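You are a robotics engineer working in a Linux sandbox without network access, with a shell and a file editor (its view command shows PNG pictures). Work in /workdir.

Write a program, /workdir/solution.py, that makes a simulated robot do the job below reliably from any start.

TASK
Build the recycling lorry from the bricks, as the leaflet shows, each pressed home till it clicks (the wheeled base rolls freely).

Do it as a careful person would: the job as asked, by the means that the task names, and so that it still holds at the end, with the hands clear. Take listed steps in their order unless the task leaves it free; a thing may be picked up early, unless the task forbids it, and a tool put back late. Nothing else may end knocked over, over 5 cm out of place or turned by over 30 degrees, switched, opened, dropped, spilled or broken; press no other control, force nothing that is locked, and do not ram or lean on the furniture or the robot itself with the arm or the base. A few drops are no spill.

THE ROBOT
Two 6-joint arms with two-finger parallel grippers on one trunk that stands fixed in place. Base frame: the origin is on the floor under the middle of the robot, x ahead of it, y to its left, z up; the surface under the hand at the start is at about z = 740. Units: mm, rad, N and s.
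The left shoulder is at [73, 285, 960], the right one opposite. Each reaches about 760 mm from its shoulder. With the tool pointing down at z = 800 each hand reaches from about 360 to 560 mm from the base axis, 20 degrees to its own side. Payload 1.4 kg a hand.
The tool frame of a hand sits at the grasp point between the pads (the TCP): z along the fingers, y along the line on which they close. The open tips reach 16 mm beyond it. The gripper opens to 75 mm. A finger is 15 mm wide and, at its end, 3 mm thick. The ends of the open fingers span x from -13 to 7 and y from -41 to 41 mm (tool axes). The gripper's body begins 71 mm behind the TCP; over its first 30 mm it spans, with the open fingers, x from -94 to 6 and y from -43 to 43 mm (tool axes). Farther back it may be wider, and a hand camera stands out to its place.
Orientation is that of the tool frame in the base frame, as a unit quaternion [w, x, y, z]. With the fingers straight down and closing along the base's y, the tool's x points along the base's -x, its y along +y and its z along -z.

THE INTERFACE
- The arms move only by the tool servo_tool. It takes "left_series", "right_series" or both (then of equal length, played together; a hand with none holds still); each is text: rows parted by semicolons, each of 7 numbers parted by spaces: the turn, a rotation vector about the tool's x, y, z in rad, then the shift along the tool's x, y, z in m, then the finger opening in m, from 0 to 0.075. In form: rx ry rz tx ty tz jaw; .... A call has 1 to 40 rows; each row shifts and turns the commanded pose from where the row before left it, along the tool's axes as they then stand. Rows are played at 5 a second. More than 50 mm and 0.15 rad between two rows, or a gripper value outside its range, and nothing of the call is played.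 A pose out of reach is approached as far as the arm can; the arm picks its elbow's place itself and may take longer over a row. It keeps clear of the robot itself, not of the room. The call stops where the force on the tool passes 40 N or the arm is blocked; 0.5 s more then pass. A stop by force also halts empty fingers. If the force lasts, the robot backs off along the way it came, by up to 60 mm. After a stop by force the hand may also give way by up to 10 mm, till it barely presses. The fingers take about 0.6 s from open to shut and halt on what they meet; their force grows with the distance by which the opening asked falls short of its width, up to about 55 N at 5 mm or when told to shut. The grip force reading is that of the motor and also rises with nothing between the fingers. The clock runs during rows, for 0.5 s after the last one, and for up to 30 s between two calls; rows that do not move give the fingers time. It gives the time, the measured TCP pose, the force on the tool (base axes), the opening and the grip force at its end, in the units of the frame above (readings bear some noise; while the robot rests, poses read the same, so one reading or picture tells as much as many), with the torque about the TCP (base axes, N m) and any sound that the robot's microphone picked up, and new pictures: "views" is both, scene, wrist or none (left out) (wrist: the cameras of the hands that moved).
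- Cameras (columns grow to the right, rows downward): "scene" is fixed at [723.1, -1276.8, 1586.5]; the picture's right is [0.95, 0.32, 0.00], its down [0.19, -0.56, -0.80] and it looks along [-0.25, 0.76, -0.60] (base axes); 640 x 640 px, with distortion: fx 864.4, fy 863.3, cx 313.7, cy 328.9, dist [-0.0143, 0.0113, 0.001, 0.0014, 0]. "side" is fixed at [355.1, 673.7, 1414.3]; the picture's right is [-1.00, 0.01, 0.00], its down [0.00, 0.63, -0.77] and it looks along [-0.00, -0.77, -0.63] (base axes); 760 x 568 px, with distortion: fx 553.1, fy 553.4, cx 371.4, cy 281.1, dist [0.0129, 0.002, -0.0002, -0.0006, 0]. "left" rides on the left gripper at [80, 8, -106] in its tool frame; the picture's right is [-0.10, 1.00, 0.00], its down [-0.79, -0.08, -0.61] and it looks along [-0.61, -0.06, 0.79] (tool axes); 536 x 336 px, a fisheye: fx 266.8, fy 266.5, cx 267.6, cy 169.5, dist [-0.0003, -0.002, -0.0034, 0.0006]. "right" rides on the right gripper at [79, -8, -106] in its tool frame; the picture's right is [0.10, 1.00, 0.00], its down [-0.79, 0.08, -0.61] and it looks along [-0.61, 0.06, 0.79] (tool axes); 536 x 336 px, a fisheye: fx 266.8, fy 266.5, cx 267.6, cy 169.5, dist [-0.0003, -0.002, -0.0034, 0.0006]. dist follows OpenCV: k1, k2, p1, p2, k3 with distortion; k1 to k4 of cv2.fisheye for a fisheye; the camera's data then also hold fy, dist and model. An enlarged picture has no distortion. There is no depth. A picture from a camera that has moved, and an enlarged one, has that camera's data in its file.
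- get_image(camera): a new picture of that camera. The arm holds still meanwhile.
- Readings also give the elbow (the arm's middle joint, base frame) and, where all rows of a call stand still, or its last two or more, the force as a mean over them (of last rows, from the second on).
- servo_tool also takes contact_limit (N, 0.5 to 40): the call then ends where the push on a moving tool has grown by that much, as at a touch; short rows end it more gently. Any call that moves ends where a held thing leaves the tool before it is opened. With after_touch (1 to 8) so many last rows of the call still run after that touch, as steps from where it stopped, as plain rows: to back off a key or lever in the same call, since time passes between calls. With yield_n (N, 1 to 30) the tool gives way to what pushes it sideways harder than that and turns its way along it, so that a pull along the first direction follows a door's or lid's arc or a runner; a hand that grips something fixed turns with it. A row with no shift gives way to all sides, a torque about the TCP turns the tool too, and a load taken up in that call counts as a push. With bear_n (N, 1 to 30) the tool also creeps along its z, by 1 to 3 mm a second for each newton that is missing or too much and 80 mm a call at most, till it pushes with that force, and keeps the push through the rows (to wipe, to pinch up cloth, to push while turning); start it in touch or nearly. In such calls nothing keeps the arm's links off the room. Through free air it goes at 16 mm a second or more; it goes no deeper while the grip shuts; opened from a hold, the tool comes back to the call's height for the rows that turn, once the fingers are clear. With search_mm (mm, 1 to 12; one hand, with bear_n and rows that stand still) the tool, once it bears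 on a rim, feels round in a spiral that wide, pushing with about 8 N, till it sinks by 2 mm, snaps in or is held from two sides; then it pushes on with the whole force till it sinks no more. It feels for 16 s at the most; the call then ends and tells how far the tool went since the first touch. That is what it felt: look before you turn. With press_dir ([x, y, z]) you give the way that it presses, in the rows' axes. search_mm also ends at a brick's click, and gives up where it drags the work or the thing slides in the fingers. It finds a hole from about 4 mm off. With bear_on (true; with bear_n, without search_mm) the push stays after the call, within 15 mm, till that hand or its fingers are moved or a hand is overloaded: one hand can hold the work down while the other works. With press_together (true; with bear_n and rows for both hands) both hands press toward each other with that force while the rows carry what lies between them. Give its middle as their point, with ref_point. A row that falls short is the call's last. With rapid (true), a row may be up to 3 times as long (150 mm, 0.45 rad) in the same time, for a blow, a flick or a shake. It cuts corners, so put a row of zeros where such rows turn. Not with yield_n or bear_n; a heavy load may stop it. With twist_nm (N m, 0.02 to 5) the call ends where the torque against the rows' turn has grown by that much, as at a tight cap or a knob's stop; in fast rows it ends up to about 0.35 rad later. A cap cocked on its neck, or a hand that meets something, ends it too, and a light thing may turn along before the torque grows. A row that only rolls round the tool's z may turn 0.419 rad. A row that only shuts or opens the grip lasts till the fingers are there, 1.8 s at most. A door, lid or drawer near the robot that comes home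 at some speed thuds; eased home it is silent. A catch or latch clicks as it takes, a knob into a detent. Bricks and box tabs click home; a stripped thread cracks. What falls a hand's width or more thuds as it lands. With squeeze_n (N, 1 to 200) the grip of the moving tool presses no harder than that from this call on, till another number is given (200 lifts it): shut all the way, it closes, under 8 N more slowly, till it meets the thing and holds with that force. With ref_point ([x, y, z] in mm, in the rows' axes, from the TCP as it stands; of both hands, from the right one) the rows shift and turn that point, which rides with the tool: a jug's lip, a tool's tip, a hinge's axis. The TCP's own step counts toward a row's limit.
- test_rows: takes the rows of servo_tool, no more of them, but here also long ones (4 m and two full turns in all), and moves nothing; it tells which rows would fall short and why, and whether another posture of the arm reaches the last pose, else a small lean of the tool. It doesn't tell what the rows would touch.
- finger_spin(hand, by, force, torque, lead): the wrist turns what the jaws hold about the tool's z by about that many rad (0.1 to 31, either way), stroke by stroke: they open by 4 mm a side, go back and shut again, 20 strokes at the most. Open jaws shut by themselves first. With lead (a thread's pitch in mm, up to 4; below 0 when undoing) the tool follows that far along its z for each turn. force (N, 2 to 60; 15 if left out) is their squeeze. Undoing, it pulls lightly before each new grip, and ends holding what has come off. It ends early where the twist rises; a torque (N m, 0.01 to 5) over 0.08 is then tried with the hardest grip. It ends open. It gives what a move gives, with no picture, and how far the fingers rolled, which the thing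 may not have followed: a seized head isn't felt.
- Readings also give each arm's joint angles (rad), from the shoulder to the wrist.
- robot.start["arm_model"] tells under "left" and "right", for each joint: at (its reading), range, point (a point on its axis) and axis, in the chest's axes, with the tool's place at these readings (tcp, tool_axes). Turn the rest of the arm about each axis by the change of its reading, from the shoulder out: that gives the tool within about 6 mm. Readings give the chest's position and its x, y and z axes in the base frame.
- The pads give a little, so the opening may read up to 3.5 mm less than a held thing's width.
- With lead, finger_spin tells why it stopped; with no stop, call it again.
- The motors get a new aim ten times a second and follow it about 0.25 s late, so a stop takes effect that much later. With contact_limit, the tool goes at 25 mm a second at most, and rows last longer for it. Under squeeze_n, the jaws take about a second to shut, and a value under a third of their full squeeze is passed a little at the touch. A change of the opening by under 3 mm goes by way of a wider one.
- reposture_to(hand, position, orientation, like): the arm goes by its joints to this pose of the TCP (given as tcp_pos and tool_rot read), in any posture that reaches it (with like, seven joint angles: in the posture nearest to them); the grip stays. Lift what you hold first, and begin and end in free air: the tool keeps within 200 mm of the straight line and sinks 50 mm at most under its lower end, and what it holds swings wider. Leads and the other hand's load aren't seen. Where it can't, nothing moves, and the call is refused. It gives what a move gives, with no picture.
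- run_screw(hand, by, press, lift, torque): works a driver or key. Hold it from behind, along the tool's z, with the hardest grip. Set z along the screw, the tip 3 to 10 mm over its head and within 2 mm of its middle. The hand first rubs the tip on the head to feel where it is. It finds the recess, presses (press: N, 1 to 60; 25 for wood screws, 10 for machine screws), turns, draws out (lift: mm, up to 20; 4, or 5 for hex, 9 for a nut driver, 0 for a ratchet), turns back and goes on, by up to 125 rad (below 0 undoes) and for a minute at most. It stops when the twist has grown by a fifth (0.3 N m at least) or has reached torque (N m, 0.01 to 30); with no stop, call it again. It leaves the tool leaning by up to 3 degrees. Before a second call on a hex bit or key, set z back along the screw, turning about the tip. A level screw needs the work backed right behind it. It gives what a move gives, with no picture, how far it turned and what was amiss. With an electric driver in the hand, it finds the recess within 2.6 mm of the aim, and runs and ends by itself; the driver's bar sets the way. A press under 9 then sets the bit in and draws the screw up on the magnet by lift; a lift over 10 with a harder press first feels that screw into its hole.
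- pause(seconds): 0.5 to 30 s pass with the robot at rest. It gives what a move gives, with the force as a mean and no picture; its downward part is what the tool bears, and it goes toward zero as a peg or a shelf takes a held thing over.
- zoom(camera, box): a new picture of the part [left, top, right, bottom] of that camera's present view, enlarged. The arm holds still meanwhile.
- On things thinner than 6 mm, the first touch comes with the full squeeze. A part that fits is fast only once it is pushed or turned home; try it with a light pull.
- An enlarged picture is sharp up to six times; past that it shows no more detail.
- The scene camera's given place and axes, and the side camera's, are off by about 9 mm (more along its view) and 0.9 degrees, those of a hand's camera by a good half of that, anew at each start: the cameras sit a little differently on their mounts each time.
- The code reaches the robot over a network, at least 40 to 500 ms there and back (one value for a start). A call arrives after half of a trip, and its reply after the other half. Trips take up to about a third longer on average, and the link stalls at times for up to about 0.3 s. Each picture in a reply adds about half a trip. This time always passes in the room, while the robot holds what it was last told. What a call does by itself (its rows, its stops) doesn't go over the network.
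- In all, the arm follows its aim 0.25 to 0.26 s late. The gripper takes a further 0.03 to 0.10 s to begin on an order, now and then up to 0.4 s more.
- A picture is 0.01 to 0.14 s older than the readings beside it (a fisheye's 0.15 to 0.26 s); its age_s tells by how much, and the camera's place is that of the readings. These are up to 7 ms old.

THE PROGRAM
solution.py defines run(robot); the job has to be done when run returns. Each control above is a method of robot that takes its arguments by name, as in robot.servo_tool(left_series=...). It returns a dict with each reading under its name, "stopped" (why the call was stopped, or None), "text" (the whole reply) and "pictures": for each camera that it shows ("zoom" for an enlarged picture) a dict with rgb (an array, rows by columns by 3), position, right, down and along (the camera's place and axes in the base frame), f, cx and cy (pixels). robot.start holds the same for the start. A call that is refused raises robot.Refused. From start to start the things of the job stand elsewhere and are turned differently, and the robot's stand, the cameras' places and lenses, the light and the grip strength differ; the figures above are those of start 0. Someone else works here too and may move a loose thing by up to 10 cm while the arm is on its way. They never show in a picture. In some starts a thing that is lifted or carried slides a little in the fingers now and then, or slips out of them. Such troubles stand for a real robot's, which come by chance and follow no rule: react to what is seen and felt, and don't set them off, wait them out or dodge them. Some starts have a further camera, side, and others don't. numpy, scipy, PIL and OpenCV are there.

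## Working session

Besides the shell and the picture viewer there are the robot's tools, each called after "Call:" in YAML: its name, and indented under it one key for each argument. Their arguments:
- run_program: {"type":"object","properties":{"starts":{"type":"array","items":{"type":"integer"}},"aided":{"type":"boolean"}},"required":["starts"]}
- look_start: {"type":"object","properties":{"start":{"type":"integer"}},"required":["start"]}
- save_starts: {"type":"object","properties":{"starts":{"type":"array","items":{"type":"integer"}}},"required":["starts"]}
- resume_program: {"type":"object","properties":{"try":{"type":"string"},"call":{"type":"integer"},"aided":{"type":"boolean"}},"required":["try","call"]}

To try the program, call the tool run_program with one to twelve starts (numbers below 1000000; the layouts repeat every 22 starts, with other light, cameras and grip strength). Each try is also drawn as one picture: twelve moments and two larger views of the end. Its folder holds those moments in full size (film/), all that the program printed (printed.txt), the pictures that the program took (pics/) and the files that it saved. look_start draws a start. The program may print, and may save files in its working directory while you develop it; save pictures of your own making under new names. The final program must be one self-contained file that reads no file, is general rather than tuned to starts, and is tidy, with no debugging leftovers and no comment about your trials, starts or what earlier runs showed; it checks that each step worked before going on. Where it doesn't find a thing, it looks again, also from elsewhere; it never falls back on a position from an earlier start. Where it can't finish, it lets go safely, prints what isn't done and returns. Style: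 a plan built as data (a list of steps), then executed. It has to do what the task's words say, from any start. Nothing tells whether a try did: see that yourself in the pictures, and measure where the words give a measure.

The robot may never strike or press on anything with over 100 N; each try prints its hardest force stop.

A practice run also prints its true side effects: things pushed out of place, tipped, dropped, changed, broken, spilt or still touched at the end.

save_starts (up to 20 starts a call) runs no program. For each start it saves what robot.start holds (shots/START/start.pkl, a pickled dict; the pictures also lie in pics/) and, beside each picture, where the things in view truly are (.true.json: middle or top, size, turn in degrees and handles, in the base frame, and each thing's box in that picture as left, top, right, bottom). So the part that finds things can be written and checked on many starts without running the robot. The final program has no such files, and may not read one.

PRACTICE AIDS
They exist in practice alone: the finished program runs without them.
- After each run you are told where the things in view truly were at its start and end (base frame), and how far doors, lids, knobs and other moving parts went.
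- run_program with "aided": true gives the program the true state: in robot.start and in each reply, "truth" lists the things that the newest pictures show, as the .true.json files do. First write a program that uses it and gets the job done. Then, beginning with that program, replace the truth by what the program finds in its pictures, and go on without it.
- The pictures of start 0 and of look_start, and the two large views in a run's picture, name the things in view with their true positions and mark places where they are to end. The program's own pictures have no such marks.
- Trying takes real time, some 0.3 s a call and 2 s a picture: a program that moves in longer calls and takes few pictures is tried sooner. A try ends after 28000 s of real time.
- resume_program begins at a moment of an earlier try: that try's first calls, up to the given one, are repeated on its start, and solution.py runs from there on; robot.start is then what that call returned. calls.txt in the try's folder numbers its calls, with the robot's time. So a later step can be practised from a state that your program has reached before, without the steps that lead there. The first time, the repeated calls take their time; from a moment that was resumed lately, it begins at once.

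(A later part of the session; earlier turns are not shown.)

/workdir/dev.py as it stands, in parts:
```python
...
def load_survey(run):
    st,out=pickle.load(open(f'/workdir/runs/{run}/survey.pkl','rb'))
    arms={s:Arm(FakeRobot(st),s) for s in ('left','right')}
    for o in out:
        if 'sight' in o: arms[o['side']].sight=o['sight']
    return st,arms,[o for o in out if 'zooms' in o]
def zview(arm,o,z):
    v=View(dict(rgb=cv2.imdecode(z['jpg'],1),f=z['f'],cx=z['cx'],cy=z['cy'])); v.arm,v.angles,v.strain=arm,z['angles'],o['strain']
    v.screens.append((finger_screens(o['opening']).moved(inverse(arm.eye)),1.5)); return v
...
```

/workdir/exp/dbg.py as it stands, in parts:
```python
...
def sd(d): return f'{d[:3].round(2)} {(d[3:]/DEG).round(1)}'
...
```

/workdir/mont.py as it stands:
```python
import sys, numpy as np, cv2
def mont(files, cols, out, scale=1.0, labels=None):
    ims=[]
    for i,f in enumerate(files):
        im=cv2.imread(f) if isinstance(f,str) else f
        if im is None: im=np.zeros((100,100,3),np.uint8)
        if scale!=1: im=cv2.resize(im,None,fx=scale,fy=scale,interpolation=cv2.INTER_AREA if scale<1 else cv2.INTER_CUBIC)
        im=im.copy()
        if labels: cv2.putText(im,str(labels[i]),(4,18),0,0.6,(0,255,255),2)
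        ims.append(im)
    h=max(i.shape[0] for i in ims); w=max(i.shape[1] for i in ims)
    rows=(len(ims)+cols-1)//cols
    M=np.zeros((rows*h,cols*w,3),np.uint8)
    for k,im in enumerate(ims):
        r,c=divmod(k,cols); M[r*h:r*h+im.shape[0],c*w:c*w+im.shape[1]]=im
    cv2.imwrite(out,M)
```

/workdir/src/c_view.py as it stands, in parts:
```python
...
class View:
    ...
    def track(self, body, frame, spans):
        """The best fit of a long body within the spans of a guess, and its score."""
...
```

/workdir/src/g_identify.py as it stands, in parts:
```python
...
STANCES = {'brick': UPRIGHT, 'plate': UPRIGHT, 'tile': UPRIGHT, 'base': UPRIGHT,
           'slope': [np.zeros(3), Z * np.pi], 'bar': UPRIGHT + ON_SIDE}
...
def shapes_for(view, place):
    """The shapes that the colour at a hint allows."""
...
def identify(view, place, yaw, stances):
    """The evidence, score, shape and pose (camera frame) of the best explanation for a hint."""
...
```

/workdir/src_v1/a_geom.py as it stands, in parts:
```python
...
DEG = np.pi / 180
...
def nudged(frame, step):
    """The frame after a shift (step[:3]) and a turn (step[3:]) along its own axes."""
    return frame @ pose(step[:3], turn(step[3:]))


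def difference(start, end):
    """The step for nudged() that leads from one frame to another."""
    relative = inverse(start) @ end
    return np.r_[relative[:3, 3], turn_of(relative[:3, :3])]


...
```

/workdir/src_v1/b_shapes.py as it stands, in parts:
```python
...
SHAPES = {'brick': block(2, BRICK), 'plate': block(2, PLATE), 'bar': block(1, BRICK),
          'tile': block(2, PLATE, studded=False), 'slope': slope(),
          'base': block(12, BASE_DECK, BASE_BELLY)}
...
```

```bash
cd /workdir && cat src/i_plan.py src/j_survey.py
```

```text
# ------------------------------------------------------------------ choosing grips, spots and ways

def carried(tools, points):
    """Points that ride with the tool, for each of many poses of it."""
    return points @ tools[:, :3, :3].transpose(0, 2, 1) + tools[:, None, :3, 3]


def awkwardness(world, arm, tools, opening, without=(), limit=9.0):
    """For each pose of the tool a cost: for joints near their ends and for things near the hand."""
    room = arm.solve(tools)[1]
    cost = np.where(room > 0.04, (np.maximum(0.3 - room, 0) / 0.15) ** 2, np.inf)
    open_ = np.flatnonzero(cost < limit)
    for batch in np.array_split(open_, len(open_) // 200 + 1):
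        points = carried(tools[batch], hand_points(opening))
        gap = world.gap(points, without)
        sunk = (world.ground(points) + 8 * (hand_points(opening)[:, 2] < -45) - points[..., 2]).max(axis=1)
        crowding = np.where(points[..., 2] < 930, 190 - points[..., 0], 0).max(axis=1)
        cost[batch] += ((np.maximum(5 - gap, 0) / 2.5) ** 2 + (np.maximum(sunk - 1, 0) / 2) ** 2
                        + (np.maximum(crowding, 0) / 40) ** 2)
    return cost


def grip(size, quarter=0, lean=12 * DEG, roll=0.0, along=0.0):
    """The tool's pose for holding a box of this size, and the width that lies between the fingers."""
    width, height = size[1 - quarter % 2], size[2]
    tip = 0.0 if height < 10 else min(5.0, height - 13) if height < 30 else height - 13
    tip = max(tip - 0.5 * width * abs(np.sin(roll)), (0.5 * width + 8) * abs(np.sin(roll)))
    along += 0.7 * (lean - 16 * DEG) * min(height - tip, 14)
    tool = hand_pose([along, 0, tip + 3.7 * abs(np.sin(lean))], 0, lean, roll)
    return flat(0, 0, 0, quarter * np.pi / 2) @ tool, width


class Grip:
    """One way to take hold of a thing; `tool` is in the thing's own frame."""

    def __init__(self, arm, tool, width, opening, cost):
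        self.arm, self.tool, self.width, self.opening, self.cost = arm, tool, width, opening, cost


def grips(world, arm, thing, building):
    """The ways in which an arm can take a thing, the best first; fewer will do for building."""
    frame, size = thing.resting()
    if building:
        choices = itertools.product((0, 2), (12, 4, 20, 26), (0,), (0,))
    elif thing.shape == 'base':
        choices = itertools.product((0, 2), (0, 12, 25, 35, 45), (0, -8, 8, -16, 16, -24, 24), (0, -45, 45))
    else:
        choices = itertools.product(range(4), (-24, -12, 0, 12, 24, 35, 45), (0, -10, 10, -20, 20), (0, -7, 7))
    tools, widths, costs = [], [], []
    for quarter, lean, roll, along in choices:
        tool, width = grip(size, quarter, lean * DEG, roll * DEG, along)
        if abs(along) < size[quarter % 2] / 2 - 6 and (size[2] > 10 or abs(roll) < 15):
            tools.append(tool)
            widths.append(width)
            costs.append(((lean - 12) / (12 if building else 35)) ** 2 + abs(roll) / 6 + 0.5 * (along != 0))
    tools, widths, found = frame @ np.array(tools), np.array(widths), []
    for width, (slack, price) in itertools.product(set(widths), ((16, 0.0), (9, 0.5))):
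        chosen = np.flatnonzero(widths == width)
        total = awkwardness(world, arm, tools[chosen], width + slack, [thing]) + np.take(costs, chosen) + price
        found += [Grip(arm, inverse(thing.frame) @ tools[k], width, width + slack, cost)
                  for k, cost in zip(chosen, total) if cost < 25]
    return sorted(found, key=lambda found: found.cost)


def varied(options):
    """The grips without those that are much like a better one."""
    kept = []
    for option in options:
        if all(np.trace(option.tool[:3, :3].T @ other.tool[:3, :3]) < 1 + 2 * np.cos(11 * DEG)
               or length(option.tool[:3, 3] - other.tool[:3, 3]) > 25 for other in kept):
            kept.append(option)
    return kept[:50]


def spots(world, shape, without, spacing, yaws):
    """Level poses on the mat, and the room that a thing of this shape has about it at each."""
    half = np.array([96, TRACK / 2] if shape == 'base' else [20, 20])
    outline = np.array([(x, y, 5) for x in np.linspace(-half[0], half[0], 3 + int(half[0]) // 12)
                        for y in (-half[1], 0, half[1])])
    frames = np.array([flat(x, y, BOARD, yaw) for x in np.arange(world.near, world.far, spacing)
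                       for y in np.arange(-600, 200, spacing) if np.hypot(x - 60, abs(y) - 300) < 600
                       for yaw in yaws])
    frames = frames[world.on_mat(carried(frames, outline)).min(axis=1) > 8]
    batches = np.array_split(frames, len(frames) // 1000 + 1)
    return frames, np.concatenate([world.gap(carried(batch, outline), without) for batch in batches])


def stages(world, builder, thing, berth):
    """Poses at which a part may be put down for the builder to take, with their costs, the best first."""
    frames, room = spots(world, thing.shape, [thing], 18, [0.0])
    room = np.minimum(room, box_gap(frames[:, :3, 3] * [1, 1, 0], berth) - 35)
    reach = length(frames[:, :2, 3] - builder.chain.foot[:2])
    keep = (room > 12) & (reach < 570)
    turns = np.array([flat(0, 0, 0, yaw) for yaw in np.arange(12) * np.pi / 6])
    frames = (frames[keep, None] @ turns).reshape(-1, 4, 4)
    room, reach = np.repeat(room[keep], 12), np.repeat(reach[keep], 12)
    direct = np.min([awkwardness(world, builder, frames @ grip(SIZES[thing.shape], quarter)[0], 64, [thing], 3)
                     for quarter in (0, 2)], axis=0)
    cost = np.minimum(direct, 4 + np.maximum(reach - 450, 0) / 40) + ((40 - room) / 20) ** 2
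    order = np.argsort(cost)
    return frames[order], cost[order]


def berths(world, builder):
    """Poses at which the lorry may be built, with their costs, the best first."""
    base = world.base
    spares = [t for t in world.things if t.colour in ('purple', 'brown')]
    frames, room = spots(world, 'base', [base], 15, np.arange(-6, 7) * 8 * DEG + np.pi / 2)
    if tilt_of(base.frame) < 1.5 * DEG and world.on_mat(base.corners).min() > 12:
        here = flat(*base.frame[:2, 3], BOARD, yaw_of(base.frame))
        frames, room = np.r_[[here], frames], np.r_[40, room]
        room[0] = 40 + 1e-3
    spoke = frames[:, :2, 3] - builder.chain.foot[:2]
    skew = np.arcsin(np.clip((unit(spoke) * frames[:, :2, 0]).sum(axis=1), -1, 1))
    cost = (((length(spoke) - 365) / 50) ** 2 + (skew / 0.3) ** 2 + (spoke[:, 1] / 200) ** 2
            + (np.maximum(40 - room, 0) / 25) ** 2 + 2.0 * (room < 15) - 1.5 * (room > 40))
    for spare in spares:
        local = abs((spare.middle - frames[:, :3, 3])[:, None] @ frames[:, :3, :2])[:, 0]
        cost[(local < [96 + 45, TRACK / 2 + 45]).all(axis=1)] = np.inf
    order = np.argsort(cost)[:300]
    frames, cost = frames[order], cost[order]
    tools = np.array([flat(x, 0, z) @ grip(SIZES['brick'], quarter)[0]
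                      for x in (-80, 80) for z in (32, 140) for quarter in (0, 2)])
    room = builder.solve((frames[:, None] @ tools).reshape(-1, 4, 4))[1].reshape(len(frames), -1)
    cost = cost + (np.maximum(0.25 - room, 0) ** 2).mean(axis=1) / 0.1 ** 2
    order = np.argsort(cost)
    return frames[order], cost[order]


def releases(world, arm, thing, held, opening, targets, costs):
    """The best way to put a held thing down at one of the targets: cost, tool and target.

    It may be let go with a slant, from which it settles; one that lies on its head goes on its side."""
    size, corners = SIZES[thing.shape], CORNERS * SIZES[thing.shape]
    stance = np.eye(4)
    if held[2, 2] > 0.6:
        stance = pose(Z * size[0] / 2, turn(Y * np.pi / 2 * np.sign(held[2, 0]))) @ pose(-Z * size[2] / 2)
    closing, best = (stance @ inverse(held))[:3, 1], (np.inf, None, None)
    for slant in (0,) if thing.shape == 'base' else (0, -9, 9, -18, 18):
        frame = pose(axes=turn(closing * slant * DEG)) @ stance
        tips = apply(frame @ inverse(held), hand_points(arm.opening)[:8])
        frame = shifted(frame, -Z * min(apply(frame, corners)[:, 2].min(), tips[:, 2].min()))
        tools = targets @ frame @ inverse(held)
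        room = arm.solve(tools)[1]
        total = costs + (slant / 12) ** 2 + (np.maximum(0.3 - room, 0) / 0.15) ** 2
        chosen = np.argsort(np.where(room > 0.04, total, np.inf))[:40]
        total = costs[chosen] + (slant / 12) ** 2 + awkwardness(world, arm, tools[chosen], opening, [thing])
        if len(chosen) and total.min() < best[0]:
            k = chosen[total.argmin()]
            best = (total.min(), tools[k], targets[k] @ stance)
    return best


def way(world, arm, goal, load=None, without=()):
    """Joint aims from the arm's aim to a goal, passing over all things and short of the leaflet."""
    points = hand_points(max(arm.opening, 60)) if load is None else np.r_[hand_points(60), load]
    tools = np.array(arm.swing(arm.aimed, goal))
    if length(goal[:2, 3] - arm.aimed[:2, 3]) < 15 and len(tools) < 3:
        return list(arm.solve(tools[1:])[0])
    lift = world.lift(carried(tools, points), without)
    lift = np.array([(lift - 5 * np.maximum(abs(np.arange(len(lift)) - k) - 1, 0)).max() for k in range(len(lift))])
    tools[:, 2, 3] += lift
    tools[1:-1, 0, 3] -= np.maximum(world.beyond(carried(tools, points)).max(axis=1) + 10, 0)[1:-1]
    aims = list(arm.solve(tools)[0])
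    return aims[:1] * (2 * (lift[0] > 3)) + aims[1:] + aims[-1:] * int(lift[-1] > 3) + [arm.solve(goal)[0]]


# ------------------------------------------------------------------ looking over the table

CELLS = np.array([(x, y, BOARD + 11) for x in range(190, 720, 20) for y in range(-720, 440, 20)], float)


class Scout:
    """Finds the things with the hand cameras."""

    def __init__(self, world):
        self.world = world
        self.working = None
        self.vantages = []  # arm, tool and the cells that it shows
        self.base_hint = None

    def park(self, arm):
        goal = hand_pose([290, 330, 965], 0.2) if arm.side == 'left' else hand_pose([240, -480, 965], -0.7)
        arm.play(way(self.world, arm, goal))

    def engage(self, arm):
        """Gives the room over the table to this arm."""
        if self.working is not arm:
            for other in self.world.arms:
                if other is not arm:
                    self.park(other)
            self.working = arm

    def prepare(self, arm):
        """Finds how the camera sits on the hand, and lists the poses to look from."""
        self.engage(arm)
        views = []
        for x, y in ((310, 290), (400, 220), (320, 130), (410, 310), (380, 150), (350, 330)):
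            arm.play(way(self.world, arm, hand_pose([x, y if arm.sign > 0 else -y - 120, 925])), WIDE)
            views.append(arm.look_at_tips())
            if len(views) > 2 and arm.fit_tips(views):
                break
        note('sight', arm.side, len(views), arm.sight)  #DBG
        places = itertools.product(range(240, 620, 45), range(-100, 380, 60) if arm.sign > 0 else range(-660, 120, 60),
                                   (890, 960), (-45, -15, 15, 45), (0, 18))
        tools = np.array([hand_pose([x, y, z], yaw * DEG, lean * DEG) for x, y, z, yaw, lean in places])
        tools = tools[(arm.solve(tools)[1] > 0.15) & (abs(apply(inverse(pose(arm.chain.foot)), tools[:, :3, 3])[:, 1]) < 400)]
        for tool in tools:
            camera = tool @ arm.eye
            seen = apply(inverse(camera), CELLS)
            steep = unit(camera[:3, 3] - CELLS)[:, 2]
            shown = (arm.sees(seen) > 32) & (unit(seen)[:, 2] > 0.62) & (steep > 0.6) & (length(seen) < 450)
            if camera[0, 3] > 150:
                self.vantages.append((arm, tool, (shown * np.minimum(steep / 0.8, 1) ** 2).astype(np.float16)))

    def visit(self, weights, only=None):
        """Goes to the pose that shows most of the weighted cells; gives its arm and what it shows."""
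        worth = np.array([shown @ weights * (1.0 if arm is self.working else 0.6) * (only in (None, arm))
                          for arm, _, shown in self.vantages])
        for k in np.argsort(-worth)[:400]:
            arm, tool, shown = self.vantages[k]
            if worth[k] > 0 and self.world.gap(apply(tool, hand_points(WIDE))) > 22 and arm.allows([arm.solve(tool)[0]]):
                self.engage(arm)
                arm.play(way(self.world, arm, tool), WIDE)
                return arm, shown.astype(float)
        raise Trouble('no place is left to look from')

    def study(self, arm, stances=STANCES, enough=3):
        """Looks closely at whatever in the camera's picture may be a thing not yet seen so often."""
        world, overview = self.world, Overview(arm)
        world.overviews = world.overviews[-29:] + [overview]
        hints = overview.hints(arm.tool[:3, 3], 400)
        base = [hint for hint in hints if hint[1] == 'base' and hint[0] > 0.22][:1]
        budget, eye, fresh = 18, arm.camera[:3, 3], []
        for strength, kind, place, yaw in base + [hint for hint in hints if hint[1] == 'part' and hint[0] > 0.36]:
            ray = eye + np.outer(np.linspace(0.6, 1.05, 30), place - eye)
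            known = [t for t in world.things if sum(seen[0] is arm for seen in t.sightings) >= enough
                     or (t.shape == 'base' and kind == 'part')]
            if (budget == 0 or place[0] > world.far + 60 or arm.sees(apply(inverse(arm.camera), place)) < 14
                    or any(box_gap(ray, box).min() < 3 for thing in known + fresh for box in thing.boxes())):
                continue
            budget -= 1
            view = arm.look(place, 125 if kind == 'base' else 48)
            shapes = ['base'] if kind == 'base' else shapes_for(view, place)
            weight, score, shape, seen = identify(view, place, yaw, {shape: stances[shape] for shape in shapes})
            if shape is None:
                continue
            if kind == 'base':
                self.base_hint = place
                seen, score = best_slot(view, SHAPES['base'], seen)
            thing, colour = Thing(shape, arm.camera @ seen), tint(view, shape, seen)
            thing.tints.append(colour)
            whole = np.mean(arm.sees(apply(seen, CORNERS * SIZES[shape])) > 0) >= (1 if kind == 'base' else 0.75)
            good = whole and (score > 0.5 if kind == 'base' else score > 0.69 and unlikeness(colour, thing.colour) < 7)
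            if score > 0.6: note('  study', round(float(strength), 2), shape, thing.colour, round(score, 2), round(weight), whole, good, fmt(thing.frame))  #DBG
            if good:
                world.add(view, shape, seen, max(weight, 10.0), colour)
                fresh.append(thing)
        world.calibrate((8, 4, 2, 1) if len(world.overviews) < 20 else (1,))

    def explore(self, wanted, done, looks, only=None, **options):
        """Looks from one place after another over the wanted cells, till done() says that it will do."""
        shown = np.zeros(len(CELLS))
        for _ in range(looks):
            weights = wanted() * 0.25 ** shown
            arm, cells = self.visit(weights, only)
            note('look from', arm.side, fmt(arm.tool))  #DBG
            self.study(arm, **options)
            shown += cells
            if done(shown):
                return True
        return False

    def table(self):
        """The weights of the cells in which things may lie."""
        world = self.world
        weights = 1.0 * ((CELLS[:, 0] > world.near - 75) & (CELLS[:, 0] < world.far + 10))
        weights *= np.where((CELLS[:, 1] > -690) & (CELLS[:, 1] < 390), 1, 0.2)
        if world.base is None and self.base_hint is not None:
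            weights += 8 * (length(CELLS - self.base_hint) < 110)
        return weights

    def survey(self, needs):
        """Finds all things; needs tells how many of each colour and shape there must be."""
        world = self.world

        def lacking():
            found = [(thing.colour, thing.shape) for thing in world.likely()]
            return [kind for kind in set(needs) if found.count(kind) < needs.count(kind)]

        def done(shown):
            world.find_mat()
            unseen = self.table() @ (shown < 0.3) / self.table().sum()
            note('  lacking', lacking(), 'unseen', round(unseen, 2), 'mat', np.array(world.mat or 0))  #DBG
            return world.mat is not None and not lacking() and unseen < 0.1

        def occupied():
            return sum(1.0 * (length(CELLS - thing.middle) < 30) for thing in world.likely()) + 0.02 * self.table()

        self.explore(self.table, done, 34)
        for arm in world.arms:
            looks = sum(overview.arm is arm for overview in world.overviews)
            self.explore(occupied, lambda shown: False, 4 - looks, arm)
        missing, world.things = lacking(), world.likely()
        world.calibrate((2, 1, 1))
        world.find_mat()
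        if missing or world.mat is None:
            raise Trouble('not found: ' + (', '.join(' '.join(kind) for kind in missing) or 'the board'))

    def seek(self, thing):
        """Finds a thing again that has been moved or dropped."""
        world, place = self.world, thing.middle
        world.moved(thing, thing.frame)
        if thing in world.things:
            world.things.remove(thing)
        old = list(world.things)
        stances = {**STANCES, thing.shape: ANY_WAY} if thing.shape != 'base' else STANCES

        def found():
            fresh = [t for t in world.likely() if t not in old and (t.shape, t.colour) == (thing.shape, thing.colour)]
            return min(fresh, key=lambda t: length(t.middle - place), default=None)

        def nearby():
            return self.table() * np.exp(-0.5 * (length(CELLS - place) / 90) ** 2)

        if not self.explore(nearby, lambda shown: found(), 5, stances=stances, enough=0):
            self.explore(self.table, lambda shown: found(), 16, stances=stances, enough=0)
        twin = found()
        world.things = [t for t in world.likely() if t is not twin and t not in old] + old
        if twin is None:
            raise Trouble(f'the {thing.colour} {thing.shape} is nowhere to be seen')
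        thing.frame, thing.sightings = twin.frame, twin.sightings
        world.things.append(thing)
```

```bash
cd /workdir && cat src/k_handle.py src/l_seat.py src/m_build.py src/z_main.py exp/dbg.py
```

```text
# ------------------------------------------------------------------ taking things up and putting them down

def screen_by(view, things):
    """Marks the things as hiding what lies behind them in a view."""
    camera = inverse(view.arm.camera_of(view))
    view.screens += [(thing.body.moved(camera @ thing.frame), 1.0) for thing in things]


def turned_about(vector, thing):
    """A turn about a thing's middle, in its own frame."""
    middle = pose(Z * SIZES[thing.shape][2] / 2)
    return middle @ pose(axes=turn(vector)) @ inverse(middle)


class Handler:
    """Takes, carries and puts down things with either hand."""

    def __init__(self, world, scout):
        self.world, self.scout = world, scout

    def sight(self, arm, thing, search):
        """Looks at a part afresh, within so many mm of where it should be and then farther."""
        for search in (search, 30):
            view = arm.look(thing.middle, max(SIZES[thing.shape]) * 0.6 + search + 6)
            screen_by(view, [t for t in self.world.things if t is not thing and length(t.middle - thing.middle) < 130])
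            guess = inverse(arm.camera) @ thing.frame
            if thing.shape == 'base':
                seen, score = view.track(thing.body, guess, (7.5, 8, 3, 3 * DEG * (search / 10) ** 1.2))
                seen, score = best_slot(view, thing.body, seen, 25)
            else:
                turns = np.arange(-(search // 10), search // 10 + 1) * 5 * DEG
                guesses = [guess @ turned_about(guess[:3, :3].T @ arm.camera[2, :3] * angle, thing) for angle in turns]
                seen, score = view.find(thing.body, guesses, search, tries=3)
                score *= unlikeness(tint(view, thing.shape, seen), thing.colour) < 25
            show(view, [(thing.body, seen)], f'sight {score:.2f}'); note('  sight', round(score, 2), sd(difference(thing.frame, arm.camera @ seen)))  #DBG
            if score > (0.62 if 6 < search < 30 else 0.5):
                break
        else:
            raise Missing(f'the {thing.colour} {thing.shape} is not where it was')
        change = difference(thing.frame, arm.camera @ seen)
        first = not any(sighting[0] is arm for sighting in thing.sightings[-1:])
        if length(change[:3]) > (25 if first else 7) or length(change[3:]) > (0.12 if first else 0.07):
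            self.world.moved(thing, arm.camera @ seen)
        thing.sighted(view, seen)
        if len(thing.sightings) > 1 and length(change[:3]) > 5:
            self.world.calibrate((6, 3, 1))
        thing.frame = arm.camera @ seen
        return change

    def in_hand(self, arm, thing, held):
        """A held thing's pose in the tool's frame."""
        view = arm.look(middle_of(thing.shape, arm.tool @ held), max(SIZES[thing.shape]) * 0.6 + 14)
        guesses = [inverse(arm.eye) @ pose(TIP, turn(Y * angle * DEG)) @ pose(-TIP) @ held for angle in (0, -7, 7)]
        seen, score = view.find(thing.body, guesses, 7, tries=3)
        show(view, [(thing.body, seen)], f'held {score:.2f}'); note('  held', round(score, 2), sd(difference(held, arm.eye @ seen)), 'opening', arm.opening)  #DBG
        if score < 0.45:
            raise Trouble(f'the {thing.colour} {thing.shape} is not in the hand as it should be')
        return arm.eye @ seen

    def rise(self, arm, height):
        heights = [*np.arange(3, min(height, 22), 5), (height + 20) / 2, height, height]
        swings = 1.0 * (np.array(heights) < 21)
        arm.play(arm.swaying([shifted(arm.aimed, Z * z) for z in heights], swings))

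    def take(self, thing, grip):
        """Takes a thing up; gives its pose in the tool's frame."""
        arm, drop = grip.arm, 45.0
        self.scout.engage(arm)
        hover = shifted(thing.frame @ grip.tool, Z * drop)
        arm.play(way(self.world, arm, hover), grip.opening)
        while arm.trims < 2:
            arm.play(arm.easing(hover))
            arm.trim()
        change = self.sight(arm, thing, 14)
        if length(change[:3]) > 16 or length(change[3:]) > 0.15:
            raise Trouble('the grip has to be planned anew')
        thin = thing.resting()[1][2] < 10
        offset = Z * 0.6 * thin
        for _ in range(4):
            arm.play(arm.easing(shifted(thing.frame @ grip.tool, -offset), drop))
            self.sight(arm, thing, 5)
            miss = apply(arm.tool, TIP) - apply(thing.frame @ grip.tool, TIP)
            note('  at grip', miss, 'force', arm.force)  #DBG
            if length(miss[:2]) < 2.2 and -2 < miss[2] < (1.0 if thin else 2.0):
                break
            offset, drop = np.clip(offset + 0.6 * miss, -3, 3), 0.0
        if length(miss[:2]) > 4.5 or miss[2] > (2.5 if thin else 6.0):
            raise Trouble('the fingers did not get down beside the part')
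        held = inverse(arm.tool) @ thing.frame
        arm.play([arm.aim], 0)
        if not grip.width - 5 < arm.opening < grip.width + 5:
            raise Trouble('the fingers did not close on the part')
        self.rise(arm, 22)
        held = self.in_hand(arm, thing, held)
        self.world.moved(thing, arm.tool @ held)
        return held

    def put(self, arm, thing, held, targets, costs):
        """Puts a held thing down at the best of the targets."""
        opening = arm.opening + 11
        costs = costs.copy()
        for _ in range(6):
            cost, tool, target = releases(self.world, arm, thing, held, opening, targets, costs)
            if tool is None:
                raise Trouble('there is no place to put the part down')
            if arm.allows([arm.solve(shifted(tool, Z * 35))[0], arm.solve(tool)[0]]):
                break
            costs[length(targets[:, :3, 3] - target[:3, 3]) < 30] += 10
        note('  put', round(cost, 1), fmt(target))  #DBG
        load = apply(held, CORNERS * SIZES[thing.shape])
        arm.play(way(self.world, arm, shifted(tool, Z * 35), load, [thing]))
        arm.play(arm.easing(shifted(tool, -Z * 1.0), 35))
        arm.play([arm.aim], opening)
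        self.world.moved(thing, target)
        self.rise(arm, 45)

    def shift(self, thing, targets, costs, limit=np.inf):
        """Moves a thing to the best of the targets, if there is a way that costs less than the limit."""
        options = [option for arm in self.world.arms for option in varied(grips(self.world, arm, thing, False))]
        if not thing.upright:
            options = [g for g in options if abs(g.tool[2, 1]) < 0.3 and (g.tool[2, 2] < -0.3 or thing.frame[2, 2] < -0.6)]
        options.sort(key=lambda option: option.cost)
        plans = []
        while options or plans:
            while options and options[0].cost < min([limit] + [plan[0] - 0.5 for plan in plans]):
                option = options.pop(0)
                cost = releases(self.world, option.arm, thing, inverse(option.tool), option.width + 10, targets, costs)[0]
                plans.append((option.cost + cost + np.random.uniform(0, 0.5), option))
            plans.sort(key=lambda plan: plan[0])
            if not plans or plans[0][0] >= limit:
                break
            cost, option = plans.pop(0)
            if self.reaches(thing, option):
                note(' shift with', option.arm.side, round(option.cost, 1), round(cost, 1), 'width', option.width, option.opening, 'tool z', option.tool[:3, 2])  #DBG
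                self.put(option.arm, thing, self.take(thing, option), targets, costs)
                return True
            note('  unreached', option.arm.side, round(cost, 1), fmt(thing.frame @ option.tool))  #DBG
        return False

    def reaches(self, thing, grip):
        self.scout.engage(grip.arm)
        tool = thing.frame @ grip.tool
        return grip.arm.allows(grip.arm.solve(np.array([shifted(tool, Z * 45), tool]))[0])


# ------------------------------------------------------------------ pressing a part home

RESTING = 4.55  # how far above its seat a part stands while it rests on the studs
PRESS = 36.0  # N; less where the arm would have to strain by more than STRAIN
STRAIN = 0.168  # rad


def neighbour_side(base, seat):
    """+1 or -1 if a part stands right before or behind a seat on its level, else 0."""
    for shape, other in base.load:
        gap = other[:3, 3] - seat[:3, 3]
        if abs(gap[0]) < 33 and gap[2] < 1 < gap[2] + SIZES[shape][2]:
            return np.sign(gap[0])
    return 0


class Seating:
    """Sets a held part on its studs and presses it home, watching both in one picture.

    The drift is by how much parts land off their aim; it is learned from each miss."""

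    def __init__(self, world, arm, thing, held, seat, drift):
        self.world, self.arm, self.thing, self.base = world, arm, thing, world.base
        self.held, self.seat, self.drift = held, seat, drift
        self.aside = -X * neighbour_side(self.base, seat)
        self.tall = self.aside.any() and SIZES[thing.shape][2] > 10
        self.lorry = self.base.frame  # as last seen; the base's own frame stays level
        self.first_sound = len(arm.sounds)

    @property
    def clicks(self):
        sounds = self.arm.sounds[self.first_sound:]
        return sounds.count('click') - sounds.count('pop')

    @property
    def spot(self):
        return apply(self.base.frame, self.seat[:3, 3])

    @property
    def miss(self):
        """From the seat to the part, along the lorry's axes."""
        part = self.arm.tool @ self.held @ pose(axes=self.seat[:3, :3].T)
        return difference(self.lorry @ pose(self.seat[:3, 3]), part)

    def tool_at(self, aside, height):
        spot = self.base.frame @ pose(self.seat[:3, 3] + self.aside * aside + Z * height)
        return nudged(spot, -self.drift) @ pose(axes=self.seat[:3, :3]) @ inverse(self.held)

    def compare(self, guess, spans=(6, 3.6, 1.6, 1.6 * DEG)):
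        """Sees the part and the lorry anew; the lorry is sought within less than half a stud."""
        arm, thing, base = self.arm, self.thing, self.base
        part, goal = middle_of(thing.shape, arm.tool @ self.held), middle_of(thing.shape, guess @ self.seat)
        view = arm.look((part + goal) / 2 + 8 * unit((arm.camera[:3, 3] - goal) * [1, 1, 0]),
                        57 + length(part - goal) / 3)
        screen_by(view, [base])
        seen, score = view.find(thing.body, [inverse(arm.eye) @ self.held], 4, 1.2, tries=2)
        view.screens[-1] = (thing.body.moved(seen), 1.0)
        lorry, lorry_score = view.track(base.body, inverse(arm.camera) @ guess, spans)
        show(view, [(base.body, lorry)], f'cmp {score:.2f} {lorry_score:.2f}', (thing.body, seen))  #DBG
        keep(view, dict(shape=thing.shape, seen=seen, score=score, load=list(base.load), lorry=lorry, lorry_score=lorry_score, guess=inverse(arm.camera) @ guess, held=inverse(arm.eye) @ self.held, seat=self.seat, eye=arm.eye, spans=spans))  #DBG
        note('    cmp', round(score, 2), round(lorry_score, 2), 'held', sd(difference(self.held, arm.eye @ seen)), 'lorry', sd(difference(guess @ pose(self.seat[:3, 3]), arm.camera @ lorry @ pose(self.seat[:3, 3]))))  #DBG
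        if score < 0.4:
            raise Trouble(f'the {thing.colour} {thing.shape} is not in the hand as it should be')
        if lorry_score < 0.4:
            raise Trouble('the lorry is not where it was')
        self.held, self.lorry = arm.eye @ seen, arm.camera @ lorry
        base.frame = nudged(base.frame, difference(base.frame, self.lorry) * [1, 1, 0, 0, 0, 1])

    def approach(self):
        """Brings the part to just above its seat, a little off its neighbour."""
        arm, above = self.arm, 42 if self.tall else 30
        load = apply(self.held, CORNERS * SIZES[self.thing.shape])
        arm.play(way(self.world, arm, self.tool_at(7, above), load, [self.thing]))
        self.compare(self.base.frame, (7, 7, 3, 3 * DEG))
        self.base.frame = self.lorry
        for drop in (above - 13, 0):
            arm.play(arm.easing(self.tool_at(7, 13), drop))
            arm.trim()
            if arm.trims > 2:
                break
        self.compare(self.base.frame)
        self.base.frame = self.lorry

    def peck(self, lift):
        """Sets the part down lightly. Tells whether it may have found the studs, and what the miss teaches."""
        arm, aimed, fade = self.arm, self.base.frame, np.linspace(1, 0, 28)
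        aims = [arm.solve(self.tool_at(3, 13))[0]] * 2 if lift else []
        aims += arm.swaying([self.tool_at((1 + 3 * self.tall) * share ** 2, 6.2 + 3.8 * share) for share in fade], 1.5 * fade)
        arm.play(aims + [arm.pushing(arm.solve(self.tool_at(0, RESTING))[0], -Z * 5, self.spot)] * 2)
        self.compare(aimed @ pose(-1.5 * self.aside))
        miss, rolled = self.miss, difference(aimed, self.lorry)[0]
        ray = self.lorry[:3, :3].T @ (self.spot - arm.camera[:3, 3])
        lesson = miss + np.r_[ray * np.clip(RESTING - miss[2], -1, 1) / ray[2], 0, 0, 0]
        note('  peck', sd(miss), 'level', lesson[:2], 'rolled', round(rolled, 1), 'drift', sd(self.drift), 'F', arm.force)  #DBG
        found = miss[2] < 4.0 or (miss[2] < 5.6 and min(length(miss[:2]), length(lesson[:2])) < 1.0)
        lesson[0] += rolled * (rolled * self.aside[0] < -1.5)
        return found, np.clip(lesson, [-2, -2, 0, -0.02, -0.02, -0.02], [2, 2, 0, 0.02, 0.02, 0.02])

    def press(self, rocking):
        """Presses once and eases off; rocking moves the push round the part's middle by so many mm."""
        arm, axes, touch = self.arm, self.base.frame[:3, :3], self.arm.angles
        onward = np.sign(axes[:, 0] @ (self.spot - arm.camera[:3, 3]))
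        most = min(PRESS, STRAIN / abs(arm.pushing(touch, -Z, self.spot) - touch).max())
        pushes = [(10, 0, 0), (20, 0, 0), (most - 5, 0, 0), (most, 0, 0)]
        if rocking:
            pushes += [(most, rocking * x, 1.3 * rocking * y) for x, y in ((1, 0), (0, 1), (-0.8, 0), (0, -1), (1, 0)) for _ in range(2)]
        pushes += [(most, 0, 0)] * 2 + [(22, 0, 0), (12, 0, 0), (5, -5, 0), (3, -5, 0)]
        lorry = inverse(arm.tool) @ self.lorry
        arm.play([arm.pushing(touch, -Z * force, self.spot + axes @ [onward * (5 + x), y, 0]) for force, x, y in pushes])
        self.compare(arm.tool @ lorry @ pose(Z * max(self.miss_before, 0) / 2), (3, 1.2, 2.4, 0))
        note('  pressed', round(most), rocking, arm.sounds[self.first_sound:], sd(self.miss), 'F', arm.force)  #DBG

    def drive(self):
        """Presses till the click. Tells whether the part has gone onto the studs at all."""
        for rocking in (0, 12, 16, 20, 14, 24):
            self.miss_before = self.miss[2]
            self.press(rocking)
            if self.clicks > 0 or (self.miss[2] > 3.0 and (rocking or length(self.miss[:2]) > 1.0)):
                break
        return self.clicks > 0 or self.miss[2] < 3.0

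    def finish(self):
        """Pecks at the seat till the part has gone onto its studs."""
        self.approach()
        for attempt in range(30):
            found, lesson = self.peck(attempt > 0)
            if found and self.drive():
                return
            self.drift += 0.35 * lesson
        raise Trouble(f'the {self.thing.colour} {self.thing.shape} does not find its studs')


# ------------------------------------------------------------------ building


class Workshop:
    """The steps of the plan."""

    def __init__(self, robot):
        self.world = World([Arm(robot, 'left'), Arm(robot, 'right')])
        self.scout = Scout(self.world)
        self.hands = Handler(self.world, self.scout)
        self.arm = None  # the arm that builds
        self.berth = None  # the box that is kept free for the lorry
        self.drift = {}  # for either heading of the hand: by how much a part lands off its aim

    def survey(self, needs):
        for arm in self.world.arms:
            self.scout.prepare(arm)
        self.scout.survey(needs)
        self.arm = min(self.world.arms, key=lambda arm: length(arm.chain.foot - self.world.base.middle))
        for t in self.world.things: note('thing', t.colour, t.shape, len(t.sightings), round(t.weight), fmt(t.frame))  #DBG

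    def persist(self, thing, attempt, tries=10):
        """Repeats an attempt at something till it says that it is done, and gets over what goes wrong."""
        for _ in range(tries):
            try:
                if thing not in self.world.things or attempt():
                    return
            except Trouble as trouble:
                note(' TROUBLE', repr(trouble))  #DBG
                self.recover(thing, trouble)
        raise Trouble(f'gave up on the {thing.colour} {thing.shape}')

    def recover(self, thing, trouble):
        arm = self.scout.working
        if arm.jaw == 0:
            arm.play([arm.aim] * 3)
            if arm.opening > 10:
                return self.set_aside(arm, thing)
            self.world.moved(thing, pose(apply(arm.tool, TIP) * [1, 1, 0] + Z * BOARD))
            trouble = Missing()
        self.hands.rise(arm, 40)
        if isinstance(trouble, Missing):
            self.scout.seek(thing)

    def set_aside(self, arm, thing):
        arm.play([arm.aim], arm.opening + 10)
        self.hands.rise(arm, 45)

    def stage(self, thing, limit=np.inf):
        return self.hands.shift(thing, *stages(self.world, self.arm, thing, self.berth), limit)

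    def berth_base(self):
        """Brings the base to where the building arm reaches all of it well."""
        world, base = self.world, self.world.base
        frame = berths(world, self.arm)[0][0]
        self.berth = (*frame[:2, 3], yaw_of(frame), 96, TRACK / 2, BOARD)
        note('berth', fmt(frame), 'base', fmt(base.frame))  #DBG
        for thing in [t for t in world.things if t is not base and t.colour not in ('purple', 'brown')]:
            if box_gap(thing.corners * [1, 1, 0], self.berth).min() < 18:
                note('clear', thing.colour, thing.shape)  #DBG
                self.persist(thing, lambda: self.stage(thing))

        def attempt():
            miss = difference(frame, base.frame)
            if length(miss[:2]) < 20 and abs(wrap(miss[5], np.pi)) < 0.12 and tilt_of(base.frame) < 2 * DEG:
                return True
            self.hands.shift(base, np.array([frame, frame @ HALF_TURN]), np.zeros(2))
            self.view_lorry()

        self.view_lorry()
        self.persist(base, attempt)

    def view_lorry(self):
        """Looks at the whole lorry from above."""
        base = self.world.base
        arm = self.scout.visit(1.0 * (box_gap(CELLS * [1, 1, 0], base.boxes()[0]) < 20))[0]
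        self.hands.sight(arm, base, 14)

    def fit(self, colour, shape, place, height):
        """Fetches a part and presses it home; place is along the lorry from its middle, height from the ground."""
        world, seat = self.world, pose([place, 0, height])
        world.calibrate()
        thing = min((t for t in world.things if (t.colour, t.shape) == (colour, shape)),
                    key=lambda t: length(t.middle - world.base.middle))
        note('=====', colour, shape, place, height, fmt(thing.frame), 'cpu', round(time.process_time()), 'wall', round(time.time() - T0))  #DBG
        seats = [seat] if shape == 'slope' else [seat, seat @ HALF_TURN]

        def attempt():
            options = grips(world, self.arm, thing, True) if thing.upright else []
            for option in options:
                option.cost += min(self.seat_cost(option.tool, seat) for seat in seats)
            option = next((g for g in sorted(options, key=lambda g: g.cost)[:3] if self.hands.reaches(thing, g)), None)
            cost = np.inf if option is None else option.cost
            note(' direct', round(cost, 1))  #DBG
            if (cost > 3.5 and self.stage(thing, cost - 2)) or option is None:
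                return False
            held = self.hands.take(thing, option)
            self.press_home(thing, held, min(seats, key=lambda seat: self.seat_cost(inverse(held), seat)))
            return True

        self.persist(thing, attempt)

    def seat_cost(self, tool, seat):
        """The cost of a grip at a seat; the camera had better not look over the part beside it."""
        room = self.arm.solve(self.world.base.frame @ seat @ tool)[1]
        facing = -(seat @ tool)[0, 0] * neighbour_side(self.world.base, seat)
        return (max(0.25 - room, 0) / 0.08) ** 2 + 0.6 * (facing < 0)

    def press_home(self, thing, held, seat):
        """Seats the held part, lets go of it and looks at the lorry."""
        arm, world, base = self.arm, self.world, self.world.base
        drift = self.drift.setdefault((seat @ inverse(held))[0, 0] > 0, np.zeros(6))
        note('  tips', apply(inverse(held), TIP), 'lean', round(np.arcsin(held[2, 0]) / DEG))  #DBG
        seating = Seating(world, arm, thing, held, seat, drift)
        seating.finish()
        base.load.append((thing.shape, seat))
        base.body = base.body.topped(thing.body.moved(seat))
        world.things.remove(thing)
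        world.moved(base, base.frame)
        arm.play([arm.aim], WIDE)
        self.hands.rise(arm, 80)
        self.hands.sight(arm, base, 6)
        note('  DONE clicks', seating.clicks, 'off berth', sd(difference(flat(*self.berth[:2], BOARD, self.berth[2]), base.frame)))  #DBG

    def rest(self):
        for arm in self.world.arms:
            self.scout.park(arm)


# ------------------------------------------------------------------ the plan

def slot(number):
    """The middle of one of the six places on the base, counted from its front."""
    return (2.5 - number) * 2 * PITCH


FIRST, SECOND, THIRD = BASE_DECK, BASE_DECK + BRICK, BASE_DECK + 2 * BRICK
BODY = list(enumerate(('green', 'red', 'yellow', 'blue'), 1))
PARTS = [*((colour, 'brick', slot(k), FIRST) for k, colour in BODY),
         ('white', 'brick', slot(0), FIRST), ('black', 'brick', slot(5), FIRST),
         *((colour, 'brick', slot(k), SECOND) for k, colour in BODY),
         ('light blue', 'brick', slot(0), SECOND), ('orange', 'slope', slot(5), SECOND),
         *(('grey', 'tile', slot(k), THIRD) for k, _ in BODY),
         ('white', 'plate', slot(0), THIRD), ('orange', 'bar', slot(0) + PITCH / 2, THIRD + PLATE)]
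PLAN = [('survey', [('dark grey', 'base')] + [part[:2] for part in PARTS]),
        ('berth_base',),
        *(('fit', *part) for part in PARTS),
        ('rest',)]


@guarded  #DBG
def run(robot):
    workshop = Workshop(robot)
    for name, *arguments in PLAN:
        getattr(workshop, name)(*arguments)
import pickle, time, os, builtins, traceback, sys
np.set_printoptions(precision=2, suppress=True, linewidth=200)
cv2.setNumThreads(1)
T0=time.time()
def fmt(T): return f'{T[:3,3].round(1)} yaw {yaw_of(T)/DEG:.1f} up {(T[:2,2]/DEG).round(1)}'
def sd(d): return f'{d[:3].round(2)} {(d[3:]/DEG).round(1)}'
_n=[0]; _felt=[]
def show(view,items,name,held=None):
    im=view.rgb[...,::-1].copy()
    for k,(body,T) in enumerate(items+([held] if held else [])):
        keep=view.screens
        if k==len(items): view.screens=keep[:-1]
        e,s=view.support(body,T); view.screens=keep
        if not len(e): continue
        for p,w in zip(view.trace(e,T)[0],s): cv2.circle(im,tuple(np.round(p*16).astype(int)),12,(0,255,0) if w>.4 else (255,0,255),-1,cv2.LINE_AA,4)
    _n[0]+=1; cv2.putText(im,f'{_n[0]} {name}',(4,530),0,.8,(0,255,255),2); os.makedirs('dbg',exist_ok=True); cv2.imwrite(f'dbg/{_n[0]:03d}.jpg',im)
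_log=open('log.txt','a',buffering=1) if 'start' in os.getcwd() else sys.stdout
def note(*a): builtins.print(f'[{_n[0]}]',*a,file=_log)
def notes(text): return [l for l in text.split('\n') if l and not re.match(r'(left_|right_|chest|clock|head pan|\w+ joints allow|stops so far)',l)]
def guarded(f):
    def run(robot):
        try: f(robot)
        except Exception as e: note(traceback.format_exc()); builtins.print('EXC',repr(e)[:100])
        np.save('felt.npy',np.array(_felt))
        note('end cpu',round(time.process_time()),'wall',round(time.time()-T0))
    return run
def keep(view,d):
    os.makedirs('cmp',exist_ok=True)
    d.update(jpg=cv2.imencode('.png',view.rgb)[1],f=view.focal,c=view.centre+.5,opening=view.arm.opening)
    pickle.dump(d,open(f'cmp/{_n[0]:03d}.pkl','wb'))
```

```bash
cd /workdir && cat dev.py && cat t32.py && cat lg.sh dm.py && ls runs | tail -20 && ls runs/021_start21 | head
```

```text
import sys, json, glob, pickle, time, numpy as np, cv2
for _f in ['/workdir/src/a_geom.py','/workdir/exp/dbg.py']+sorted(glob.glob('/workdir/src/[b-z]_*.py')): exec(compile(open(_f).read(),_f,'exec'))
from mont import mont
np.set_printoptions(precision=2, suppress=True, linewidth=200)
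def loadpic(f):
    d=json.load(open(f[:-4]+'.json')); d={k:(np.array(v) if isinstance(v,list) else v) for k,v in d.items()}
    d['rgb']=cv2.imread(f)[...,::-1].copy(); return d
def camT(p):
    R=np.c_[p['right'],p['down'],p['along']]; u,_,v=np.linalg.svd(R); return pose(p['position'],u@v)
def draw(view,items,k=1,im=None):
    im=cv2.resize(view.rgb[...,::-1],None,fx=k,fy=k,interpolation=cv2.INTER_CUBIC) if im is None else im
    for body,T in items:
        e,s=view.support(body,T)
        if not len(e): continue
        px=view.trace(e,T)[0]
        for p,w in zip(px,s): cv2.circle(im,tuple(np.round(((p+.5)*k-.5)*16).astype(int)),14,(0,255,0) if w>.4 else (255,0,255),-1,cv2.LINE_AA,4)
    return im
def fmt(T): return f'{T[:3,3]} yaw {yaw_of(T)/DEG:.1f} up {T[:2,2]/DEG}'
class FakeRobot:
    def __init__(self,start): self.start=start
def set_arm(arm,pic,strain=0,opening=75):
    arm.angles=arm.aim=arm.chain.solve(camera_pose(pic)@inverse(arm.mount))[0]; arm.strain=strain; arm.opening=opening
def load_survey(run):
    st,out=pickle.load(open(f'/workdir/runs/{run}/survey.pkl','rb'))
    arms={s:Arm(FakeRobot(st),s) for s in ('left','right')}
    for o in out:
        if 'sight' in o: arms[o['side']].sight=o['sight']
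    return st,arms,[o for o in out if 'zooms' in o]
def zview(arm,o,z):
    v=View(dict(rgb=cv2.imdecode(z['jpg'],1),f=z['f'],cx=z['cx'],cy=z['cy'])); v.arm,v.angles,v.strain=arm,z['angles'],o['strain']
    v.screens.append((finger_screens(o['opening']).moved(inverse(arm.eye)),1.5)); return v
def oview(arm,o):
    ov=Overview.__new__(Overview); ov.arm,ov.angles,ov.strain,ov.opening,ov.rgb=arm,o['angles'],o['strain'],o['opening'],o['rgb']; return ov
# offline planner check on the true layouts
from dev import *
import cProfile
class R(FakeRobot):
    def test_rows(self,**k): return {'text':''}
def truth_world(s):
    st=pickle.load(open(f'shots/{s}/start.pkl','rb')); w=Workshop(R(st)); W=w.world; tr={}
    for f in glob.glob(f'shots/{s}/pics/*.true.json'):
        for t in json.load(open(f)).get('things',[]): tr[(t['name'],tuple(t['centre']))]=t
    for t in tr.values():
        sh='base' if 'base' in t['name'] else 'slope' if 'slop' in t['name'] else 'tile' if 'tile' in t['name'] else 'brick'
        th=Thing(sh,flat(*t['centre'][:2],max(t['foot_top_z'][0],749 if t['tilt']>0 else 0),(t['yaw']+(0 if sh in('base','slope') else 90))*DEG)); th.weight=1
        th.tints=[np.array(COLOURS.get(t['name'].split(' two')[0],(0,0,0)),float)]; W.things.append(th)
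    xs=[t.middle[0] for t in W.things if abs(t.frame[2,3]-749)<1]; W.far=max(xs)+22; W.near=W.far-258; W.mat=(W.far-129,-190,0,129,385,749); w.arm=W.arms[1]
    return w
if __name__=='__main__':
  for s in map(int,sys.argv[1:]):
    w=truth_world(s); W=w.world; t0=time.time(); f,c=berths(W,w.arm); w.berth=(*f[0][:2,3],yaw_of(f[0]),96,38,749); t1=time.time()
    g=grips(W,w.arm,W.base,False)
    line=f'{s} far {W.far:.0f} base {W.base.middle[:2]} -> {f[0][:2,3].round()} {yaw_of(f[0])/DEG:.0f} c{c[0]:.1f} g{g[0].cost if g else 99:.1f} |'; W.base.frame=f[0]
    def fake_take(thing,o): w.last=o; return inverse(o.tool)
    def fake_put(arm,thing,held,targets,costs):
        cost,tool,target=releases(W,arm,thing,held,w.last.width+10,targets,costs); w.res=f'{arm.side[0]}{w.last.cost:.0f}+{cost:.0f}'; thing.frame=target
    w.hands.take,w.hands.put=fake_take,fake_put; note=lambda *a:None
    for th in sorted([t for t in W.things if t is not W.base],key=lambda t:length(t.middle-W.base.middle)):
        for hop in range(4):
            g=grips(W,w.arm,th,True); cost=g[0].cost if g else np.inf
            if cost>3.5 and w.stage(th,cost-2): line+=' '+w.res
            else: break
        line+='.' if cost<=3.5 else f' !{cost:.0f}{th.middle[:2].round()}'; W.things.remove(th)
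    print(line,f't {t1-t0:.1f} {time.time()-t1:.1f}')
#!/bin/bash
# lg.sh RUN [from] [to] [grep -v pattern]: log lines between two picture numbers
awk -v a=${2:-0} -v b=${3:-9999} '{ if (match($0,/^\[[0-9]+\]/)) n=substr($0,2,RLENGTH-2)+0; if (n>=a && n<=b) print }' runs/$1/log.txt | grep -v "study\|thing \|lacking\|look from\|^  File\|^    \|${4:-zzzz}" | sed 's/  */ /g; s/\[ /[/g; s/ \]/]/g' | cut -c1-${W:-170}
import sys,glob
from mont import *
d=sys.argv[1]; f=sorted(glob.glob(d+'/dbg/*.jpg')); a=int(sys.argv[2]) if len(sys.argv)>2 else 1; b=int(sys.argv[3]) if len(sys.argv)>3 else a+23
f=f[a-1:b]; cols=4 if len(f)<=12 else 6
mont(f,cols,'/workdir/v/a.png',float(sys.argv[4]) if len(sys.argv)>4 else (0.75 if cols==4 else 0.55))
017_start4
018_start1
018_start25
018_start51
018_start79
019_start0
019_start1
019_start16
019_start3
019_start4
019_start7
020_start0
020_start21
020_start4
021_start0
021_start1
021_start21
021_start4
021_start7
021_start9
calls.txt
dbg
film
film.png
log.txt
pics
printed.txt
solution.py
```

```bash
cd /workdir && cat > t33.py <<'EOF'
from dev import *
st,arms,outs=load_survey('019_start0')
n=0
for o in outs:
    arm=arms[o['side']]
    for z in o['zooms']:
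        if n==0: print(z.keys())
        v=zview(arm,o,z)
        if z.get('kind')=='base' or n<3:
            t=time.time()
            shapes=['base'] if z.get('kind')=='base' else shapes_for(v,z['place'])
            w,s,sh,seen=identify(v,z['place'],z['yaw'],{k:STANCES[k] for k in shapes})
            print(z.get('kind'),sh,round(s,2),round(time.time()-t,2))
            if sh=='base' and s>.5:
                t=time.time()
                f,s2=v.track(SHAPES['base'],nudged(seen,np.array([4,-3,1,0,0,.02])),(7.5,8,3,3*DEG))
                print('  track',round(s2,2),sd(difference(seen,f)),round(time.time()-t,2))
        n+=1
    if n>60: break
EOF
python3 t33.py 2>&1 | tail -20; sed -i 's/w.hands.take,w.hands.put=/w.hands.reaches=lambda *a:True; w.hands.take,w.hands.put=/' t32.py; timeout 300 python3 t32.py 21 2>&1 | tail -3
```

```text
dict_keys(['hint', 'jpg', 'f', 'cx', 'cy', 'angles'])
Traceback (most recent call last):
  File "/workdir/t33.py", line 11, in <module>
    shapes=['base'] if z.get('kind')=='base' else shapes_for(v,z['place'])
                                                               ~^^^^^^^^^
KeyError: 'place'
[0]  shift with left 0.0 0.3 width 48.0 64.0 tool z [ 0.21  0.   -0.98]
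[0]  shift with left 0.0 0.1 width 48.0 64.0 tool z [-0.21  0.   -0.98]
21 far 544 base [ 487. -296.] -> [ 421. -300.] 90 c0.0 g0.0 |..... r2+0... r0+0.... l0+0. l0+0. l0+0. t 0.4 2.6
```

```bash
cd /workdir && cat > t33.py <<'EOF'
from dev import *
st,arms,outs=load_survey('019_start0')
n=0
for o in outs:
    arm=arms[o['side']]
    for z in o['zooms']:
        v=zview(arm,o,z); _,kind,place,yaw=z['hint']
        if kind=='base' or n<3:
            t=time.time()
            shapes=['base'] if kind=='base' else shapes_for(v,place)
            w,s,sh,seen=identify(v,place,yaw,{k:STANCES[k] for k in shapes})
            print(kind,sh,round(s,2),round(time.time()-t,2))
            if sh=='base' and s>.5:
                t=time.time()
                f,s2=v.track(SHAPES['base'],nudged(seen,np.array([4,-3,1,0,0,.02])),(7.5,8,3,3*DEG))
                print('  track',round(s2,2),sd(difference(seen,f)),round(time.time()-t,2))
        n+=1
    if n>90: break
EOF
python3 t33.py 2>&1 | tail -20
```

```text
base base 0.79 0.15
  track 0.79 [-0.01 -0.   -0.01] [ 0.  0. -0.] 0.14
part brick 0.83 0.1
part brick 0.85 0.09
base base 0.74 0.36
  track 0.74 [-0. -0.  0.] [-0.  0. -0.] 0.22
base base 0.53 0.28
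  track 0.57 [ 2.62 -1.86 -3.68] [-1.  -0.1 -0.3] 0.2
base base 0.74 0.37
  track 0.75 [0.   0.03 0.03] [ 0. -0.  0.] 0.23
```

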